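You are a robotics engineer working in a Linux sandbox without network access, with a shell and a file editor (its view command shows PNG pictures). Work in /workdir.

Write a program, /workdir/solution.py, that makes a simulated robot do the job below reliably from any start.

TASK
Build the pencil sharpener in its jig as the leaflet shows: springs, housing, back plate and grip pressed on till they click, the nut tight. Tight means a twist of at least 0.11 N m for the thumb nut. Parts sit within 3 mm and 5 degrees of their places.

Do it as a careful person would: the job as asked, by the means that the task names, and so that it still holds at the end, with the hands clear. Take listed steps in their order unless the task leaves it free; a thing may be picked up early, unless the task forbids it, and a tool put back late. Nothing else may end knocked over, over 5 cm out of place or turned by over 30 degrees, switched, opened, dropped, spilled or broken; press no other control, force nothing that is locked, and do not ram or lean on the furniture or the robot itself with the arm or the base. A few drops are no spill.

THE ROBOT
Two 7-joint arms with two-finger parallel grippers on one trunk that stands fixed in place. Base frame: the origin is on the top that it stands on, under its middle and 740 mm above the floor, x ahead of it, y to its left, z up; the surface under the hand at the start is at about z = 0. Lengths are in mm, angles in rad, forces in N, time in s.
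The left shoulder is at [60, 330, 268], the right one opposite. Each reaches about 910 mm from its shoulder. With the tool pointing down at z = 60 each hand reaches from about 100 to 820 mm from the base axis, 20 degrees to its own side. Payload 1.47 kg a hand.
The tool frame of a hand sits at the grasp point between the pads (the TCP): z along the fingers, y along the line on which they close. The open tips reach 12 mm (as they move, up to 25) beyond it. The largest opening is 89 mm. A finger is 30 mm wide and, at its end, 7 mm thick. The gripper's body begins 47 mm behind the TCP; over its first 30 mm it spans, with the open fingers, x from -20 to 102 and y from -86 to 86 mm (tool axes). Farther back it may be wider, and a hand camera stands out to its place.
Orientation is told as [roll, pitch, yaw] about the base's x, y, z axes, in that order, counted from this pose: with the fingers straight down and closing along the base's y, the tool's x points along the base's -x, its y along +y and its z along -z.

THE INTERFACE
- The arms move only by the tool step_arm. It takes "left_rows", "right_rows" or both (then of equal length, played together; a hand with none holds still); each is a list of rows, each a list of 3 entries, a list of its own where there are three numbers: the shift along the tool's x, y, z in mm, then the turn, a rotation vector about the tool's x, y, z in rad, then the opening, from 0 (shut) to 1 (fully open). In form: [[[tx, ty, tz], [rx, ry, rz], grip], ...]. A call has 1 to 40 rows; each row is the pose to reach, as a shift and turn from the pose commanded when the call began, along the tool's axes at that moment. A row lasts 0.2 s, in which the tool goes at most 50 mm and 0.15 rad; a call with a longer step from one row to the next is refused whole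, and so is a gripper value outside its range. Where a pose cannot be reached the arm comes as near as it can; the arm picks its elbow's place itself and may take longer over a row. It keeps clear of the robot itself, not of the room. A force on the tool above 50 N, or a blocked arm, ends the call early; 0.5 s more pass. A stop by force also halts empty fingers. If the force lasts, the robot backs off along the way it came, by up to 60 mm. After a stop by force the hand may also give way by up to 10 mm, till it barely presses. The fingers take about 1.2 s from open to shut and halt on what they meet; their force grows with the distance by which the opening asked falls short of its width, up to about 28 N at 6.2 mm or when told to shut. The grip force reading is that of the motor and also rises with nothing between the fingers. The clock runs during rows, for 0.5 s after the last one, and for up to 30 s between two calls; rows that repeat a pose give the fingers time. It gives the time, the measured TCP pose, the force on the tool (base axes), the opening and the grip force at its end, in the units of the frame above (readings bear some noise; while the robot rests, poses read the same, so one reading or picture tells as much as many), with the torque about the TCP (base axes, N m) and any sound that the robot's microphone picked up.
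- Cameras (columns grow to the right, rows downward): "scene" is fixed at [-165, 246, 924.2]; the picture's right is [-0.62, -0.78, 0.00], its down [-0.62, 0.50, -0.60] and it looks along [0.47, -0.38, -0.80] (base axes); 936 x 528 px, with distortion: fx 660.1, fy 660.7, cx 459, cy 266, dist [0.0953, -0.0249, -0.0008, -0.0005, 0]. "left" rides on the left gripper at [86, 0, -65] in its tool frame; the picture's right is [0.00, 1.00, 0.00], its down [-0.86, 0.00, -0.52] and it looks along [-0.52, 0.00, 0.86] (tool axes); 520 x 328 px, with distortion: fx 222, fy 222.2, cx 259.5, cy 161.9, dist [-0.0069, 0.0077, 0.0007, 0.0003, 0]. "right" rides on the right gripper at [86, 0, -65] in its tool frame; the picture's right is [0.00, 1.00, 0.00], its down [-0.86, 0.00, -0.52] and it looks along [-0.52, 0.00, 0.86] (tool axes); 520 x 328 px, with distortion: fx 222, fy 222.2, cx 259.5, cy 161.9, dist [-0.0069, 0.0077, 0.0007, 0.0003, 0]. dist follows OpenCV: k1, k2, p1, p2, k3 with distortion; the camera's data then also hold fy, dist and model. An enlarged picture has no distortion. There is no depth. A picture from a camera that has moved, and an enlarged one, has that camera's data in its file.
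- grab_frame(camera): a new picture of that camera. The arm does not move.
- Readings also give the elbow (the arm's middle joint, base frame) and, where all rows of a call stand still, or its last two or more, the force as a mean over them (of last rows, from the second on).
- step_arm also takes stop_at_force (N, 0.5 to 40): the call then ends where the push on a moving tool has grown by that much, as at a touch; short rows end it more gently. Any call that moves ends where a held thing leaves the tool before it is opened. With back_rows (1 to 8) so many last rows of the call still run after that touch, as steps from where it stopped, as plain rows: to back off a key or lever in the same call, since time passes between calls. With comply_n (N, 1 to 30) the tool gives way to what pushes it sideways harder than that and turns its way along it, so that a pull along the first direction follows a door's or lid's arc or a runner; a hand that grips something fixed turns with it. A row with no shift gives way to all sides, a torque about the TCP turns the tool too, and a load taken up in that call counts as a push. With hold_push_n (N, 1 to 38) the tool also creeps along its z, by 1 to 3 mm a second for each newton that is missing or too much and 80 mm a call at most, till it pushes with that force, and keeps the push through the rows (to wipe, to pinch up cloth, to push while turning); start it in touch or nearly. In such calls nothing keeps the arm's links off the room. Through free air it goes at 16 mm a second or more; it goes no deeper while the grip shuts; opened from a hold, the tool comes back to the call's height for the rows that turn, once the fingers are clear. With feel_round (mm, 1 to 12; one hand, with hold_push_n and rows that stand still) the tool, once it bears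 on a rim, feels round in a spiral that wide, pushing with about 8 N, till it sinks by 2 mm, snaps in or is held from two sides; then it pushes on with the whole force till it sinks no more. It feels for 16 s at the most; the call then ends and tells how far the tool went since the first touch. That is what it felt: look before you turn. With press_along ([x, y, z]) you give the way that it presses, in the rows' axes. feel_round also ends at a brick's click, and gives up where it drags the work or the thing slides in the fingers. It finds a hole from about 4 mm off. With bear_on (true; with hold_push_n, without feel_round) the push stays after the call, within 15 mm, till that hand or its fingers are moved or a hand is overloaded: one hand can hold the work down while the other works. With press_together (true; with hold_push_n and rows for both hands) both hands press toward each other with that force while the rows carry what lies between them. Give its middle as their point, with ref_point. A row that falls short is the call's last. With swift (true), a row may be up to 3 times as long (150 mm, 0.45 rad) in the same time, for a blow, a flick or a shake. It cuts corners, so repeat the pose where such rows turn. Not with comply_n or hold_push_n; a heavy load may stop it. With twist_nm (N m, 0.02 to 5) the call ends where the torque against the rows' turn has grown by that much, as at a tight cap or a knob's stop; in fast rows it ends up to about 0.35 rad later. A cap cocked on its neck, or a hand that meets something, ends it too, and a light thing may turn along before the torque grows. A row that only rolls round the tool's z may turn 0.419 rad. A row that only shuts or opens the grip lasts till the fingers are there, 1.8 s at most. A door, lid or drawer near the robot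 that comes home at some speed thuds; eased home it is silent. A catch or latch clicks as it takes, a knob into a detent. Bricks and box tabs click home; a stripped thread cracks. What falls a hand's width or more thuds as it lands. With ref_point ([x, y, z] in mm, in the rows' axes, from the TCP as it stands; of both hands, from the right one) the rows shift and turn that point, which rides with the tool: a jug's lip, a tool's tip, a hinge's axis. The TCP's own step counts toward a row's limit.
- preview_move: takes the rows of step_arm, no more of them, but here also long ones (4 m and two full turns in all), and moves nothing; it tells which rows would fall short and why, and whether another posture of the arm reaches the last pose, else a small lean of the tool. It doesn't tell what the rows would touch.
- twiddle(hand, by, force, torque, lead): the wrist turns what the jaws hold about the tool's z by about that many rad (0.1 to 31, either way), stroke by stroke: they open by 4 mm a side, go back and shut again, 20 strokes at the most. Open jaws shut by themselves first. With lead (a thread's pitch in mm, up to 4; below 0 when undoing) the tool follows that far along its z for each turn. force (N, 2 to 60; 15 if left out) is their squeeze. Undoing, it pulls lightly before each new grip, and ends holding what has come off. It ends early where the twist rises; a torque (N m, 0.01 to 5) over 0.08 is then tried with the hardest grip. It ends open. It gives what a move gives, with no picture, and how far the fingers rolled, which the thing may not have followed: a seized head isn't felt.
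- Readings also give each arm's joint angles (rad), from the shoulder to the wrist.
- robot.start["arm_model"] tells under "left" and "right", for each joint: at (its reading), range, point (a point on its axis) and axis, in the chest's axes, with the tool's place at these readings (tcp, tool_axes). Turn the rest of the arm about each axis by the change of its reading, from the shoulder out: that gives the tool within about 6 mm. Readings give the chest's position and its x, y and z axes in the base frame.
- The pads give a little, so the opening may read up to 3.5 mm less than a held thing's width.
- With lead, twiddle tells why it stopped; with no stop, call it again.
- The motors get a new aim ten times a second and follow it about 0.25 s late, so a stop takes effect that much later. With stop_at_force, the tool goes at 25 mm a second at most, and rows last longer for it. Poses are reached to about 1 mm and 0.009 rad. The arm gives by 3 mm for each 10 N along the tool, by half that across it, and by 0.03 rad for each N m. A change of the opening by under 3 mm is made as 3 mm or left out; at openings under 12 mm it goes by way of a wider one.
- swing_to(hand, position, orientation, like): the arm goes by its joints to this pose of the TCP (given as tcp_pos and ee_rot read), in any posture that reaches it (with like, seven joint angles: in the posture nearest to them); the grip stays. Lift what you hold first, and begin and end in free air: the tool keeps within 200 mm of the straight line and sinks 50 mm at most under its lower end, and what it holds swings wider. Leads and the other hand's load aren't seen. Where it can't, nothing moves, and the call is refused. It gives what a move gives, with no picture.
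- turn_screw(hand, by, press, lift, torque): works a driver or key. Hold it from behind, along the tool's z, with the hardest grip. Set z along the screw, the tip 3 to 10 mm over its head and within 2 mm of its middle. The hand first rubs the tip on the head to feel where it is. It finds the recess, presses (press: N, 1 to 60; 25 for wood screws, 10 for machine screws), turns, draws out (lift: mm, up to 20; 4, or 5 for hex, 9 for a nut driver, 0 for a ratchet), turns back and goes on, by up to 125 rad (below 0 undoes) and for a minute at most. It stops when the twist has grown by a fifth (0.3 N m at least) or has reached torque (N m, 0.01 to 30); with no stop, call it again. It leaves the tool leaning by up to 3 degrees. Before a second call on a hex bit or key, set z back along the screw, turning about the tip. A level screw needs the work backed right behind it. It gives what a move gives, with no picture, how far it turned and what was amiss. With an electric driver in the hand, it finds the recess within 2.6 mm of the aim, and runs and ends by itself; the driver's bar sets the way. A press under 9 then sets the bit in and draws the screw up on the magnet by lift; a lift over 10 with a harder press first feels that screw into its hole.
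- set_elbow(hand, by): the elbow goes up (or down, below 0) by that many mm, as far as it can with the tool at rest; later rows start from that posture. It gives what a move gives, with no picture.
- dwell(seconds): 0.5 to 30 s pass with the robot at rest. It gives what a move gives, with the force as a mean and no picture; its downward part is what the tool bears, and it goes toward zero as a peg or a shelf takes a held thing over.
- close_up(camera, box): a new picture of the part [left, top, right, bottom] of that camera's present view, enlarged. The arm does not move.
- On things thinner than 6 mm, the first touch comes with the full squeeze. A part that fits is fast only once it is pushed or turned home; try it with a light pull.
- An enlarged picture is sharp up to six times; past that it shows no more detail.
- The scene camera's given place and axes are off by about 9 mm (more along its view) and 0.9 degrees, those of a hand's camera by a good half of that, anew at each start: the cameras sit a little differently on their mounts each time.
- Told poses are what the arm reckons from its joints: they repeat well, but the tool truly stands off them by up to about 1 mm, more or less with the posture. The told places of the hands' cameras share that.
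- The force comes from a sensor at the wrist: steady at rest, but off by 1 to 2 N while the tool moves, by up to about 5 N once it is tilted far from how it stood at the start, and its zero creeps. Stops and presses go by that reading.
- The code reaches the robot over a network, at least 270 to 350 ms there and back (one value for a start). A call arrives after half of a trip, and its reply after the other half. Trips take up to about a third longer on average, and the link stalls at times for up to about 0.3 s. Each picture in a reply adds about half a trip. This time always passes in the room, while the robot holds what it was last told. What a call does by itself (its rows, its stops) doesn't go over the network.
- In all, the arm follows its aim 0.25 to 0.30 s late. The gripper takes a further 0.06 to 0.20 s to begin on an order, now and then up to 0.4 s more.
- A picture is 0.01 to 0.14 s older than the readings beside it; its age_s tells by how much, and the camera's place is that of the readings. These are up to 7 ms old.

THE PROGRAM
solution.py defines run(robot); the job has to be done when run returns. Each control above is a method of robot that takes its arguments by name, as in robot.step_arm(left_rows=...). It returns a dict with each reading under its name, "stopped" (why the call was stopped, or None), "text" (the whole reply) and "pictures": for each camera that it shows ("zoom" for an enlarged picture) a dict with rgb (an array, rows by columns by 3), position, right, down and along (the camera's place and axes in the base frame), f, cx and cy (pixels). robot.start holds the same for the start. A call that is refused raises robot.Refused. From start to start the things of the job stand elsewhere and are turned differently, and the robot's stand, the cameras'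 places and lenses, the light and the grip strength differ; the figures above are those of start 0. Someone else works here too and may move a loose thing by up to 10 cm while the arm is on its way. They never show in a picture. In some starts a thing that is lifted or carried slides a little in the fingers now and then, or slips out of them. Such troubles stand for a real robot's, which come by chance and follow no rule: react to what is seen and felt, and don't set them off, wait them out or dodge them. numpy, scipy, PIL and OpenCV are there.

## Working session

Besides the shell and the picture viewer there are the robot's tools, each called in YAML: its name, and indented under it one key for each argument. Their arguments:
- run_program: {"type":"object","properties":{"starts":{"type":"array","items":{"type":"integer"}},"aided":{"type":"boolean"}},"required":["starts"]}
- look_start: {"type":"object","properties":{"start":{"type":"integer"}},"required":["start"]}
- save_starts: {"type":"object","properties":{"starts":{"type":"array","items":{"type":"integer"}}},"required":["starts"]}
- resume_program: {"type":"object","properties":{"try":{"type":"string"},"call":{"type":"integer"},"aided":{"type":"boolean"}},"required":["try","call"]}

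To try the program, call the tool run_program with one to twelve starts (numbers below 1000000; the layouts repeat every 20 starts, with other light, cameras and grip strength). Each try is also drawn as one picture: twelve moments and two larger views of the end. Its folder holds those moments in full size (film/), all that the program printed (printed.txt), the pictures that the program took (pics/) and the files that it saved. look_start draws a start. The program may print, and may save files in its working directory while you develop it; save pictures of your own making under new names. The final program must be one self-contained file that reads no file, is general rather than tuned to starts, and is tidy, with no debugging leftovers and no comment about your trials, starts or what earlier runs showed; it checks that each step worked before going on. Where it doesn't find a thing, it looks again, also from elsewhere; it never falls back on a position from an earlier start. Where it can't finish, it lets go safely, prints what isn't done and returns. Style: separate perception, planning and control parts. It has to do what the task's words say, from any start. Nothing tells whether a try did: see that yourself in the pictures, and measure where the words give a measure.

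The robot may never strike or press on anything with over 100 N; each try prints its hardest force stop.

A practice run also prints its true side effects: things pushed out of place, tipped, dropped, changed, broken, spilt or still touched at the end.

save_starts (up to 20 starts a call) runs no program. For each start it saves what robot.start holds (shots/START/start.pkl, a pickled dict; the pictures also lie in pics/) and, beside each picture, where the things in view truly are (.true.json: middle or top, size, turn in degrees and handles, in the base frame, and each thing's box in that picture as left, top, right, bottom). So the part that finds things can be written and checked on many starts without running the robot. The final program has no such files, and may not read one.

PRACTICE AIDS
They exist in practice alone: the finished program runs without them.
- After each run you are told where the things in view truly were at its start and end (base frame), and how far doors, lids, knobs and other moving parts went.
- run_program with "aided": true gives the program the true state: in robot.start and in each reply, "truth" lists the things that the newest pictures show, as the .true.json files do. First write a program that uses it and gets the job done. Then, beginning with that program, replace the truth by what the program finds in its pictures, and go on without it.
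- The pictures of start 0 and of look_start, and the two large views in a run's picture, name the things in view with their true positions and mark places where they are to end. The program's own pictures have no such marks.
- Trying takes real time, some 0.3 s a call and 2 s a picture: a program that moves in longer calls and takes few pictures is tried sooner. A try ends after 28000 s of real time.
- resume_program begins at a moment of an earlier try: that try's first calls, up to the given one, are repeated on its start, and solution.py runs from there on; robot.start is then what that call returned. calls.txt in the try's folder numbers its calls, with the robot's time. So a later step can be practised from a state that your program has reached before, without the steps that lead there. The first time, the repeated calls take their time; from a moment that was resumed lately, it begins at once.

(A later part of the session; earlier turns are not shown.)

View /workdir/pics/o.png

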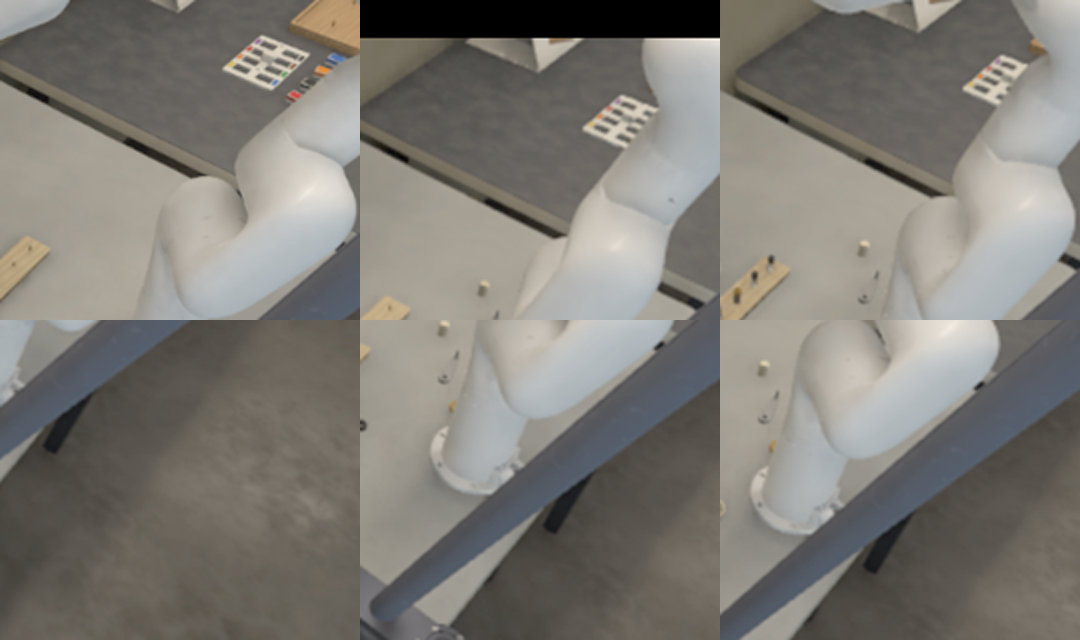

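```bash
cd /workdir; wc -l src/*.py; cat src/00_head.py src/10_shape.py src/15_parts.py
```

```text
   115 src/00_head.py
   217 src/10_shape.py
   323 src/15_parts.py
   164 src/20_view.py
    71 src/30_fit.py
   183 src/35_search.py
   173 src/38_world.py
   378 src/40_plan.py
   179 src/50_control.py
   425 src/60_job.py
  2228 total
"""Builds the pencil sharpener in its jig, step by step as the leaflet shows.

Sections: geometry, part models, perception, planning, control, the job.
Lengths are in mm, angles in rad, forces in N.  Poses are 4x4 matrices.
A hand's frame has its origin at the TCP, z towards the wrist and x away from the camera.
The jig's frame has its origin under the spindle, on the table, and x towards the chuck's tabs.
"""
from contextlib import suppress
from copy import copy
from dataclasses import dataclass, replace
from functools import cached_property, partial
from itertools import islice, product

import cv2
import numpy as np
from scipy.spatial import Delaunay, cKDTree
from scipy.spatial.transform import Rotation

# =============================================================================
# Geometry
# =============================================================================

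def rigid(rotation=np.eye(3), position=(0, 0, 0)):
    pose = np.eye(4)
    pose[:3, :3], pose[:3, 3] = rotation, position
    return pose


def flat(x=0.0, y=0.0, z=0.0, yaw=0.0):
    """Pose of an upright thing."""
    c, s = np.cos(yaw), np.sin(yaw)
    return rigid([[c, -s, 0], [s, c, 0], [0, 0, 1]], (x, y, z))


def leaning(lean):
    """A turn about y that tips z towards -x."""
    return from_vector([0, 0, 0, 0, -lean, 0])


def inverse(pose):
    return rigid(pose[:3, :3].T, -pose[:3, :3].T @ pose[:3, 3])


def apply(pose, points):
    return np.asarray(points, float) @ pose[:3, :3].T + pose[:3, 3]


def from_vector(vector):
    """Pose from a shift and a rotation vector."""
    return rigid(Rotation.from_rotvec(vector[3:]).as_matrix(), vector[:3])


def to_vector(pose):
    return np.r_[pose[:3, 3], Rotation.from_matrix(pose[:3, :3]).as_rotvec()]


def shifted(pose, dx=0.0, dy=0.0, dz=0.0):
    return flat(dx, dy, dz) @ pose


def yaw_of(pose):
    return float(np.arctan2(-pose[0, 1], pose[1, 1]))


def upright(pose):
    return flat(*pose[:3, 3], yaw_of(pose))


def between(a, b, share):
    return a @ from_vector(share * to_vector(inverse(a) @ b))


def steps_along(poses, shift, turn):
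    """The poses after the first, with others put between them so that no step is longer than this shift and turn."""
    path = []
    for start, goal in zip(poses, poses[1:]):
        step = to_vector(inverse(start) @ goal)
        n = int(max(1, np.ceil(np.linalg.norm(step[:3]) / shift), np.ceil(np.linalg.norm(step[3:]) / turn)))
        path += [between(start, goal, (i + 1) / n) for i in range(n)]
    return path


def distance(a, b):
    return float(np.linalg.norm(a[:3, 3] - b[:3, 3]))


def distance_across(a, b):
    return float(np.linalg.norm(a[:2, 3] - b[:2, 3]))


def grid(low, high, step):
    x, y = np.meshgrid(np.arange(low[0] + step / 2, high[0], step), np.arange(low[1] + step / 2, high[1], step))
    return np.c_[x.ravel(), y.ravel()]


def at_height(xy, z):
    return np.c_[xy, np.full(len(xy), z)]


def tilt_of(pose):
    return float(np.arccos(min(1.0, abs(pose[2, 2]))))


def wrap(angle, period=2 * np.pi):
    return (angle + period / 2) % period - period / 2


def unit(vectors):
    return vectors / np.maximum(np.linalg.norm(vectors, axis=-1, keepdims=True), 1e-9)


def cross2(a, b):
    return a[..., 0] * b[..., 1] - a[..., 1] * b[..., 0]


# =============================================================================
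# Part models
# =============================================================================

@dataclass
class Prism:
    """An upright solid between two heights; its first loop is the outline, the others are holes."""
    loops: list
    low: float
    high: float
    colour: str = ""
    clear: bool = False

    def __post_init__(self):
        self.starts = np.vstack(self.loops)
        self.runs = np.vstack([np.roll(loop, -1, 0) - loop for loop in self.loops])
        self.corner_min, self.corner_max = self.starts.min(0), self.starts.max(0)

    def covers(self, xy):
        rise = xy[:, None, 1] - self.starts[:, 1]
        spans = (rise >= 0) != (rise - self.runs[:, 1] >= 0)
        left = cross2(self.runs, xy[:, None] - self.starts) * self.runs[:, 1] > 0
        return (spans & left).sum(1) % 2 == 1

    @cached_property
    def corners(self):
        return np.r_[at_height(self.loops[0], self.low), at_height(self.loops[0], self.high)]

    def face(self, step):
        """Points inside the top face."""
        xy = grid(self.corner_min, self.corner_max, step)
        return at_height(xy[self.covers(xy)], self.high)

    def border(self, step):
        """Points round the top face."""
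        counts = np.ceil(np.linalg.norm(self.runs, axis=1) / step).astype(int)
        xy = [start + np.outer(np.arange(n) / max(n, 1), run) for start, run, n in zip(self.starts, self.runs, counts)]
        return at_height(np.vstack(xy), self.high)

    def blocks(self, points, eye):
        """Which of the sight lines from the points to the eye pass through this solid."""
        rays = eye - points
        slope = np.where(np.abs(rays[:, 2]) < 1e-6, 1e-6, rays[:, 2])
        t = np.sort(np.c_[self.low - points[:, 2], self.high - points[:, 2]] / slope[:, None], axis=1).clip(0, 1)
        a, b = points[:, :2] + t[:, :1] * rays[:, :2], points[:, :2] + t[:, 1:] * rays[:, :2]
        near = np.flatnonzero((t[:, 1] > t[:, 0]) & (np.maximum(a, b) > self.corner_min).all(1)
                              & (np.minimum(a, b) < self.corner_max).all(1))
        hit = np.zeros(len(points), bool)
        if len(near):
            a, step = a[near], (b - a)[near, None]
            gap = self.starts - a[:, None]
            det = cross2(step, self.runs) + 1e-12
            s, u = cross2(gap, self.runs) / det, cross2(gap, step) / det
            hit[near] = ((s > 0) & (s < 1) & (u >= 0) & (u < 1)).any(1) | self.covers(a)
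        return hit


class Shape:
    """A rigid thing: solids that hide and collide, and points on the edges that a camera can see.

    An edge point has a tangent and an outward direction.  With a radius it lies inside a rounded
    edge or on a cylinder's axis, and what is seen is the silhouette at that distance from it.
    """

    def __init__(self, spacing=1.0):
        self.spacing = spacing
        self.prisms = []
        self.rows = []
        self._edges = None

    @property
    def edges(self):
        if self._edges is None:
            table = np.vstack(self.rows)
            self._edges = table[:, :3], table[:, 3:6], table[:, 6:9], table[:, 9], table[:, 10]
        return self._edges

    @cached_property
    def tops(self):
        """Points on what a hand meets from above."""
        return np.vstack([points for p in self.prisms for points in (p.border(4 * self.spacing), p.face(8 * self.spacing))])

    @cached_property
    def corners(self):
        return np.vstack([prism.corners for prism in self.prisms])

    @cached_property
    def radius(self):
        return float(np.linalg.norm(self.corners[:, :2], axis=1).max())

    @cached_property
    def height(self):
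        return float(self.corners[:, 2].max())

    @cached_property
    def bounds(self):
        (x0, y0, low), (x1, y1, high) = self.corners.min(0), self.corners.max(0)
        return Prism([rectangle(x0, x1, y0, y1)], low, high)

    def count(self, length, least=2):
        return max(least, int(round(length / self.spacing)))

    def add(self, points, tangents, outward, radius=0.0, weight=1.0):
        n = len(points)
        self.rows.append(np.c_[points, np.broadcast_to(tangents, (n, 3)), np.broadcast_to(outward, (n, 3)),
                               np.full(n, radius), np.full(n, weight)])
        self._edges = None

    def line(self, a, b, outward, radius=0.0, weight=1.0):
        a, b = np.array(a, float), np.array(b, float)
        n = self.count(np.linalg.norm(b - a))
        self.add(a + np.outer((np.arange(n) + 0.5) / n, b - a), unit(b - a), outward, radius, weight)

    def arc(self, x, y, z, r, start=0.0, sweep=2 * np.pi, side=1, radius=0.0, weight=1.0):
        n = self.count(r * sweep, int(sweep * 4))
        angle = start + sweep * (np.arange(n) + 0.5) / n
        c, s, zero = np.cos(angle), np.sin(angle), np.zeros(n)
        self.add(np.c_[x + r * c, y + r * s, zero + z], np.c_[-s, c, zero], np.c_[side * c, side * s, zero + 0.5],
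                 radius, weight)

    def flanks(self, x, y, r, low, high, weight=1.0):
        """The two silhouettes of an upright cylinder."""
        for a, b in ((low, high), (high, low)):
            self.line((x, y, a), (x, y, b), (0, 0, 0), r, weight)

    def rim(self, x0, x1, y0, y1, z, corners=(0, 0), side=1, radius=0.0, weight=1.0):
        """A level rectangle; corners are the radii at its low-x and high-x ends."""
        back, front = corners
        self.line((x0 + back, y0, z), (x1 - front, y0, z), (0, -side, 0.5), radius, weight)
        self.line((x0 + back, y1, z), (x1 - front, y1, z), (0, side, 0.5), radius, weight)
        self.line((x0, y0 + back, z), (x0, y1 - back, z), (-side, 0, 0.5), radius, weight)
        self.line((x1, y0 + front, z), (x1, y1 - front, z), (side, 0, 0.5), radius, weight)
        for x, y, r, start in corner_arcs(x0, x1, y0, y1, corners):
            if r > 1:
                self.arc(x, y, z, r, start, np.pi / 2, side, radius, weight)

    def uprights(self, x0, x1, y0, y1, low, high, corners=(0, 0), weight=1.0):
        for x, y, r, start in corner_arcs(x0, x1, y0, y1, corners):
            middle = start + np.pi / 4
            self.line((x, y, low), (x, y, high), (np.cos(middle), np.sin(middle), 0), r, weight)

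    def solid(self, outline, low, high, colour, holes=(), clear=False):
        self.prisms.append(Prism([outline, *holes], low, high, colour, clear))

    def box(self, x0, x1, y0, y1, low, high, colour, corners=(0, 0), holes=(), bevel=0.0, weight=1.0, foot=0.5):
        """A block; its top edges may be rounded by the bevel, and its foot line counts less."""
        y0, y1 = sorted((y0, y1))
        self.solid(rectangle(x0, x1, y0, y1, corners), low, high - 0.6 * bevel, colour, holes)
        inner = tuple(max(0.0, r - bevel) for r in corners)
        self.rim(x0 + bevel, x1 - bevel, y0 + bevel, y1 - bevel, high - bevel, inner, 1, bevel, weight)
        if foot:
            self.rim(x0, x1, y0, y1, low + 0.5 * bevel, corners, weight=weight * foot)
        self.uprights(x0, x1, y0, y1, low + bevel, high - bevel, corners, weight)

    def guide(self, x0, x1, y0, y1, low, high, colour, inset, taper):
        """A block whose top is chamfered."""
        y0, y1 = sorted((y0, y1))
        self.box(x0, x1, y0, y1, low, high - taper, colour)
        self.solid(rectangle(x0 + inset, x1 - inset, y0 + inset, y1 - inset), high - taper, high, colour)
        self.rim(x0 + inset, x1 - inset, y0 + inset, y1 - inset, high, weight=0.5)

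    def cylinder(self, x, y, r, low, high, colour, bore=0.0, bevel=0.0, weight=1.0, foot=0.5):
        self.solid(circle(x, y, r), low, high - 0.6 * bevel, colour, [circle(x, y, bore)] if bore else ())
        self.flanks(x, y, r, low + bevel, high - bevel, weight)
        self.arc(x, y, high - bevel, r - bevel, radius=bevel, weight=weight)
        if foot:
            self.arc(x, y, low + bevel, r, weight=weight * foot)
        if bore:
            self.arc(x, y, high - bevel, bore, side=-1, weight=weight)

    def pin(self, x, y, r, low, high, colour, tip, taper=2.0, weight=1.0):
        """A rod whose end tapers to the tip radius."""
        self.solid(circle(x, y, r), low, high - taper, colour)
        self.solid(circle(x, y, tip), high - taper, high, colour)
        self.flanks(x, y, r, low + 1, high - taper, weight)
        self.arc(x, y, high, tip, weight=weight)

    def teeth(self, count, root, tip, z, phase=0.0, weight=1.0):
        """The outline of a gear's teeth, inner ones if the tip radius is the smaller."""
        side = np.sign(tip - root)
        for middle in phase + np.arange(count) * 2 * np.pi / count:
            angles = middle + np.array([-0.7, -0.3, -0.13, 0.13, 0.3]) * 2 * np.pi / count
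            corners = np.c_[np.cos(angles), np.sin(angles)] * np.c_[[root, root, tip, tip, root]]
            for a, b in zip(corners, corners[1:]):
                self.line((*a, z), (*b, z), (*(side * unit(b - a)[::-1] * [1, -1]), 0.5), weight=weight)


def joined(bodies):
    """One shape made of several upright ones, given as (shape, pose)."""
    whole = Shape()
    for shape, pose in bodies:
        pose = upright(pose)
        turn, (x, y, z) = pose[:3, :3].T, pose[:3, 3]
        points, tangents, outward, radius, weight = shape.edges
        whole.rows.append(np.c_[apply(pose, points), tangents @ turn, outward @ turn, radius, weight])
        whole.prisms += [Prism([loop @ turn[:2, :2] + (x, y) for loop in p.loops], p.low + z, p.high + z, p.colour, p.clear)
                         for p in shape.prisms]
    return whole


def corner_arcs(x0, x1, y0, y1, corners):
    back, front = corners
    return [(x1 - front, y1 - front, front, 0.0), (x0 + back, y1 - back, back, np.pi / 2),
            (x0 + back, y0 + back, back, np.pi), (x1 - front, y0 + front, front, 1.5 * np.pi)]


def rectangle(x0, x1, y0, y1, corners=(0, 0)):
    return np.array([(x + r * np.cos(start + a), y + r * np.sin(start + a))
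                     for x, y, r, start in corner_arcs(x0, x1, y0, y1, corners)
                     for a in np.linspace(0, np.pi / 2, 7 if r > 0 else 1)])


def circle(x, y, r):
    angle = np.linspace(0, 2 * np.pi, 16 if r < 6 else 32, endpoint=False)
    return np.c_[x + r * np.cos(angle), y + r * np.sin(angle)]


BODY = (-82, 30, -29, 29)
BODY_CORNERS = (4.4, 13.5)
RODS = [(16.5, 16.5), (-16.5, -16.5)]
POSTS = [(-16.5, 16.5), (16.5, -16.5)]
ROLLER_ORBIT, CRANK_LENGTH = 10.5, 46.0


def jig_shape():
    shape = Shape(1.2)
    shape.box(-96, 54, -45, 45, 0, 10, "dark", corners=(4, 4), bevel=0.9)
    shape.box(-85.5, -29.5, -34, 34, 10, 22.5, "grey")
    shape.guide(-29.5, -23.5, -20, 20, 10, 15.5, "grey", 1.0, 1.5)
    for side in (1, -1):
        shape.box(-38, -14, side * 45, side * 67, 0, 3, "dark")
        shape.guide(6, 22, side * 23.5, side * 35.5, 10, 22.5, "grey", 1.0, 1.5)
        shape.guide(23.5, 29.5, side * 16, side * 22, 10, 15.5, "grey", 1.0, 1.5)
        for x0, x1, y0, y1 in ((-78, -66, 29.5, 35.5), (6, 18, 29.5, 35.5), (-88.5, -82.5, 12, 24), (30.5, 34.5, 16, 22)):
            shape.guide(x0, x1, side * y0, side * y1, 10, 28, "brass", 1.0, 2.0)
    return shape


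def block_shape():
    shape = Shape(1.5)
    shape.box(-100, 100, -25, 25, 0, 12, "wood", corners=(4.4, 4.4), bevel=0.5)
    return shape


def chuck_shape():
    shape = Shape(1.0)
    shape.box(-23, 23, -23, 23, 0, 12, "brass", corners=(7.5, 7.5), bevel=0.7, holes=[circle(0, 0, 5.5)])
    shape.arc(0, 0, 11.5, 5.5, side=-1)
    for side, (x, y) in zip((1, -1), RODS):
        shape.pin(x, y, 2.5, 12, 46, "steel", 1.5)
        shape.box(23, 40, side * 5, side * 13, 0, 10, "cream", bevel=1, weight=0.5)
    return shape


def front_plate_shape():
    shape = Shape(1.0)
    window, bores = (-75.5, -32.5, -23.5, 23.5), [(0, 0, 4.55)] + [(x, y, 3.1) for x, y in RODS]
    shape.box(*BODY, 0, 8, "teal", BODY_CORNERS, [rectangle(*window)] + [circle(*bore) for bore in bores], bevel=0.5)
    for z in (0, 8):
        shape.rim(*window, z, side=-1)
        for x, y, r in bores:
            shape.arc(x, y, z, r, side=-1)
    shape.cylinder(0, 0, 11, 8, 12.5, "teal", bore=8.4)
    for x, y in POSTS:
        shape.cylinder(x, y, 4, 8, 48, "teal")
        shape.pin(x, y, 2, 48, 58, "teal", 1.2)
    for lip in ((-21, 9, 24, 25.6), (-21, 9, -25.6, -24), (25, 26.6, -9, 9), (-78.6, -77, -9, 9)):
        shape.box(*lip, 8, 12, "teal", bevel=0.6, weight=0.4)
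    return shape


def spring_shape():
    shape = Shape(0.5)
    shape.cylinder(0, 0, 5, 0.6, 20, "steel", weight=0.4, foot=1)
    shape.cylinder(0, 0, 5, 20, 29, "black")
    return shape


def drawer_shape():
    shape = Shape(1.0)
    shape.solid(rectangle(-21, 21, -23, 23), 0, 54, "clear", clear=True)
    for z, inset, weight in ((2, 0, 1.0), (52, 0, 0.7), (54, 1, 0.7)):
        shape.rim(inset - 21, 21 - inset, inset - 23, 23 - inset, z, weight=weight)
    shape.uprights(-21, 21, -23, 23, 2, 52, weight=0.6)
    for side in (1, -1):
        shape.line((21, side * 20, 3), (21, side * 20, 51), (1, 0, 0))
        shape.line((side * 20, -22, 0), (side * 20, 22, 0), (side, 0, 0))
    shape.solid(rectangle(12.1, 16.3, -19.8, 19.8), 54, 54.1, "red")
    shape.rim(12.1, 16.3, -19.8, 19.8, 54.1, weight=2)
    return shape


def sleeve_shape(radius, height, bore, colour):
    shape = Shape(0.5)
    shape.cylinder(0, 0, radius, 0, height, colour, bore=bore, bevel=0.4)
    return shape


def spindle_shape():
    shape = Shape(0.5)
    shape.cylinder(0, 0, 3.5, 2, 10, "steel")
    shape.cylinder(0, 0, 8, 10, 15, "steel")
    shape.box(6.5, 14.8, -4.5, 4.5, 10.5, 14.3, "steel")
    shape.pin(ROLLER_ORBIT, 0, 2, 14.3, 40, "steel", 1.2)
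    shape.cylinder(0, 0, 4, 15, 65, "steel")
    shape.box(-2.8, 2.8, -2.8, 2.8, 65, 71, "steel", weight=2, foot=1)
    shape.pin(0, 0, 2.5, 72, 84, "steel", 1.5, taper=1)
    return shape


def roller_shape():
    shape = Shape(0.5)
    shape.cylinder(0, 0, 6, 0, 22, "steel", weight=0.4)
    shape.solid(circle(0, 0, 5), 22, 28, "brass", [circle(0, 0, 2.3)])
    shape.arc(0, 0, 28, 2.3, side=-1, weight=3)
    return shape


def ring_gear_shape():
    shape = Shape(0.8)
    shape.solid(circle(0, 0, 21), 0, 8, "cream", [circle(0, 0, 15.5)])
    shape.flanks(0, 0, 21, 0, 8)
    for z, weight in ((0, 0.5), (8, 1.0)):
        shape.arc(0, 0, z, 21, weight=weight)
    for x, y in POSTS:
        shape.cylinder(x, y, 4.7, 0, 8, "cream", bore=2.4, weight=2)
    return shape


def housing_shape():
    shape = Shape(1.5)
    inside, corners = (-79, 27, -26, 26), (1.4, 10.5)
    shape.box(*BODY, 0, 52, "red", BODY_CORNERS, [rectangle(*inside, corners)])
    for z in (0, 52):
        shape.rim(*inside, z, corners, side=-1)
    return shape


def back_plate_shape():
    shape = Shape(1.2)
    shape.box(*BODY, 3, 11, "teal", BODY_CORNERS, [circle(0, 0, 4.6)], bevel=0.6)
    shape.arc(0, 0, 11, 4.6, side=-1, weight=2)
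    return shape


def crank_shape():
    shape = Shape(0.6)
    taper = np.arcsin((9 - 6) / CRANK_LENGTH)
    ends = [(0, 9, -np.pi / 2 - taper, np.pi + 2 * taper), (-CRANK_LENGTH, 6, np.pi / 2 + taper, np.pi - 2 * taper)]
    outline = [(x + r * np.cos(a), r * np.sin(a)) for x, r, start, sweep in ends for a in start + np.linspace(0, sweep, 12)]
    shape.solid(np.array(outline), 0, 8, "steel", [rectangle(-3.2, 3.2, -3.2, 3.2)])
    for z in (0, 8):
        for x, r, start, sweep in ends:
            shape.arc(x, 0, z, r, start, sweep)
        shape.line((*outline[11], z), (*outline[12], z), (0, 1, 0.5))
        shape.line((*outline[23], z), (*outline[0], z), (0, -1, 0.5))
    for x, r, _, _ in ends:
        shape.flanks(x, 0, r, 0, 8)
    shape.rim(-3.2, 3.2, -3.2, 3.2, 8, side=-1, weight=2.5)
    shape.pin(-CRANK_LENGTH, 0, 2.5, 8, 24, "steel", 1.5)
    return shape


def grip_shape():
    shape = Shape(0.5)
    shape.cylinder(0, 0, 7.6, 0, 16.7, "cream", foot=1)
    for r, high in ((8.6, 20), (6.5, 25)):
        shape.solid(circle(0, 0, r), 19, high, "cream")
        shape.arc(0, 0, high, r)
    return shape


def nut_shape():
    shape = Shape(0.6)
    shape.cylinder(0, 0, 12, 4, 13, "brass", weight=0.5)
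    shape.arc(0, 0, 13, 2.8, side=-1, weight=3)
    return shape


def leaflet_shape():
    """A white sheet on a board that leans back towards x."""
    shape = Shape(4.0)
    foot, top, half = np.array([-97.5, 0, 5]), np.array([52, 0, 263]), np.array([0, 210, 0])
    for side, end in ((-1, foot), (1, top)):
        shape.line(foot + side * half, top + side * half, (0, side, 0))
        shape.line(end - half, end + half, side * unit(top - foot))
    stairs = np.linspace(foot, top, 21)
    for (x0, _, z0), (x1, _, z1) in zip(stairs, stairs[1:]):
        shape.solid(rectangle(x0, x1 + 4, -210, 210), z0 - 5, z1, "white", clear=True)
    return shape


def arm_base_shape():
    shape = Shape(2.0)
    shape.solid(circle(0, 0, 63), 0, 10, "white")
    for low, high in ((0, 30), (30, 60), (60, 100), (100, 150), (150, 210)):
        shape.solid(circle(0, 0, 47), low, high, "white")
    shape.solid(circle(0, 0, 60), 210, 320, "white")
    return shape


def trunk_shape():
    shape = Shape(2.0)
    for low, high in ((0, 20), (20, 60)):
        shape.solid(circle(0, 0, 50), low, high, "dark")
    shape.solid(rectangle(-50, 75, -25, 25), 85, 118, "dark")
    shape.solid(circle(-75, 0, 36), 85, 125, "dark")
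    for low in range(120, 720, 40):
        shape.solid(circle(-0.3 * (low - 100), 0, 25), low, low + 40, "dark")
    return shape


FULL_OPENING = 88.8
PAD_HALF_WIDTH = 16.0
TOOL_AXES = np.array([-1.0, 1.0, -1.0])


def finger_reach(opening):
    """How far the tips lie beyond the TCP; the fingers swing on links."""
    return float(np.sqrt(55 ** 2 - (opening / 2 - 8.93) ** 2) - 30.04)


def finger_boxes(opening):
    """The fingers as boxes (x0, x1, y0, y1, z0) in the hand's frame, each reaching up to the wrist."""
    tip, gap = -finger_reach(opening), opening / 2
    finger = [(-16, 16, gap, gap + 7, tip), (-8, 8, gap + 7, gap + 14, tip + 8), (-18, 18, gap, gap + 30, tip + 41),
              (-20, 20, gap, gap + 42, tip + 55), (-9, 9, gap, gap + 52, tip + 61)]
    return finger + [(x0, x1, -y1, -y0, z) for x0, x1, y0, y1, z in finger]


def hand_boxes(opening):
    body = [(-24, 24, -53, 53, 48), (-38, 38, -53, 53, 75), (0, 64, -22, 22, 80), (-48, 48, -48, 48, 130)]
    return finger_boxes(opening) + body + [(-121, 0, -40, 40, 62)]


def fingers_shape(opening):
    """What the fingers hide from the hand's own camera."""
    shape = Shape()
    for x0, x1, y0, y1, z in finger_boxes(opening):
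        shape.solid(rectangle(x0, x1, y0, y1), z, 80, "black")
    return shape


@dataclass
class Grasp:
    """Where the fingers take a part: a spot on it, the height of the tips, its width there and the hand's heading.

    aside puts the spot that far towards the camera's edge of the pads.  A leaning hand's tips are lowest at that edge.
    gape is how much wider than the part the fingers are opened.
    """
    x: float
    y: float
    tip: float
    width: float
    yaw: float
    aside: float = 0.0
    lean: float = 0.0
    gape: float = 12.0

    @property
    def hand(self):
        """The hand's pose in the part's frame."""
        corner = flat(self.x, self.y, self.tip, self.yaw) @ flat(self.aside - PAD_HALF_WIDTH) @ leaning(self.lean)
        return corner @ flat(PAD_HALF_WIDTH, 0, finger_reach(self.width))

    @property
    def opening(self):
        return min(self.width + self.gape, FULL_OPENING)


def grasps(x, y, tip, width, yaw=np.pi, ways=2, aside=0.0):
    return [Grasp(x, y, tip, width, yaw + i * 2 * np.pi / ways, aside) for i in range(ways)]


@dataclass(eq=False)
class Part:
    """A thing on the table, and for the sharpener's parts how it is taken and fitted.

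    turns: in how many ways it looks the same when turned.  seat: its place in the jig's frame.
    halts: the heights above the seat at which it is lined up, each with the part that it has to meet.
    grasps: how it is held to be fitted, best first.  handles: how else it may be held to be moved.
    rest: the height above the seat at which it comes to a stop, or is let go if the fingers have no room lower down.
    peek: how far the hand stands back along its x at a halt, so that the part doesn't hide what it has to meet.
    touch: the force at which its last descent is stopped.
    sure: the score from which on a search counts as having found it.
    """
    name: str
    shape: Shape
    turns: int = 1
    seat: np.ndarray = None
    halts: list = ()
    grasps: list = ()
    handles: list = ()
    rest: float = 0.0
    slides_home: bool = False
    clicks: bool = False
    peek: float = 0.0
    touch: float = 5.0
    sure: float = 0.55


ROUND = 24
TABLE_HEIGHT = 0.4
CRANK_SAG = 0.16
TRUNK, ARM_BASE = trunk_shape(), arm_base_shape()
JIG = Part("jig", jig_shape(), seat=flat(), sure=0.22)
BLOCK = Part("pegged block", block_shape())
LEAFLET = Part("leaflet", leaflet_shape())
CHUCK = Part("chuck", chuck_shape(), 1, flat(0, 0, 10), [(21, JIG)], grasps(-11.75, 0, 3, 46),
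             grasps(*RODS[0], 20, 5, ways=12) + grasps(*RODS[1], 20, 5, ways=12))
FRONT = Part("front plate", front_plate_shape(), 1, flat(0, 0, 22.5), [(38, JIG)], grasps(-20, 0, 2, 58),
             grasps(*POSTS[0], 28, 8, ways=12) + grasps(*POSTS[1], 28, 8, ways=12))
SPRINGS = [Part(f"spring {i + 1}", spring_shape(), ROUND, flat(x, y, 30.5), [(30, CHUCK)], grasps(0, 0, 20, 10, 0.75 * np.pi),
                rest=2.2, clicks=True) for i, (x, y) in enumerate(RODS)]
BUSH = Part("bush", sleeve_shape(8, 14, 4.05, "brass"), ROUND, flat(0, 0, 30.5), [(48, FRONT), (8, FRONT)],
            grasps(0, 0, 8, 16, 1.25 * np.pi, aside=12.7), grasps(0, 0, 2, 16, ways=1), rest=1.5, slides_home=True, touch=1.5)
DRAWER = Part("drawer", drawer_shape(), 1, flat(-54, 0, 22.5), [(16, FRONT)], grasps(0, 0, 32, 46),
              grasps(0, 0, 32, 42, np.pi / 2), sure=0.42)
SPINDLE = Part("spindle", spindle_shape(), 1, flat(0, 0, 34.5, np.pi), [(14, BUSH)], grasps(0, 0, 46, 8, 0))
ROLLER = Part("roller", roller_shape(), ROUND, flat(-ROLLER_ORBIT, 0, 49.5), [(29, SPINDLE)], grasps(0, 0, 20, 12),
              rest=13, slides_home=True, peek=3)
RING = Part("ring gear", ring_gear_shape(), 2, flat(0, 0, 70.5), [(14, FRONT)], grasps(0, 0, 2, 42, 0.75 * np.pi),
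            [Grasp(0, 0, 1.5, 42, 0.75 * np.pi + turn) for turn in (0, -0.3, 0.3, -0.55, 0.55)] + [Grasp(0, 0, 1.5, 56, np.pi / 4)])
HOUSING = Part("housing", housing_shape(), 1, flat(0, 0, 30.5), [(56, FRONT), (8, FRONT)], grasps(-26, 0, 36, 58),
               grasps(-80.5, 0, 36, 3, np.pi / 2) + grasps(28.5, 0, 36, 3, np.pi / 2), rest=1.4, clicks=True)
BACK = Part("back plate", back_plate_shape(), 1, flat(0, 0, 79.5), [(41, SPINDLE), (7, HOUSING)], grasps(-22, 0, 4.5, 58),
            rest=0.7, clicks=True)
COLLAR = Part("collar", sleeve_shape(9, 8, 4.85, "black"), ROUND, flat(0, 0, 90.5), [(32, SPINDLE)], grasps(0, 0, 2, 18, ways=4),
              grasps(0, 0, 0.6, 18, ways=1), peek=8)
CRANK = Part("crank", crank_shape(), 1, flat(0, 0, 99.5), [(23, SPINDLE)], grasps(-8, 0, 2, 18),
             grasps(-CRANK_LENGTH, 0, 10, 5, ways=24), peek=8)
NUT = Part("thumb nut", nut_shape(), ROUND, flat(0, 0, 107.5), [(15, SPINDLE)], grasps(0, 0, 5, 24, ways=4),
           grasps(0, 0, 0.8, 24, ways=1), rest=5, peek=12, touch=3)
GRIP = Part("grip", grip_shape(), ROUND, flat(-CRANK_LENGTH, 0, 107.5), [(20, CRANK)], grasps(0, 0, 10, 17, ways=4),
            rest=0.9, clicks=True, peek=6, sure=0.38)
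STEPS = [CHUCK, FRONT, *SPRINGS, BUSH, DRAWER, SPINDLE, ROLLER, RING, HOUSING, BACK, COLLAR, CRANK, NUT, GRIP]
PEGS = {SPINDLE: flat(-70, 0, 2), ROLLER: flat(-15, 0, 12), SPRINGS[0]: flat(30, 0, 12), SPRINGS[1]: flat(75, 0, 12)}
TURNING = [SPINDLE, ROLLER, CRANK, NUT, GRIP]
```

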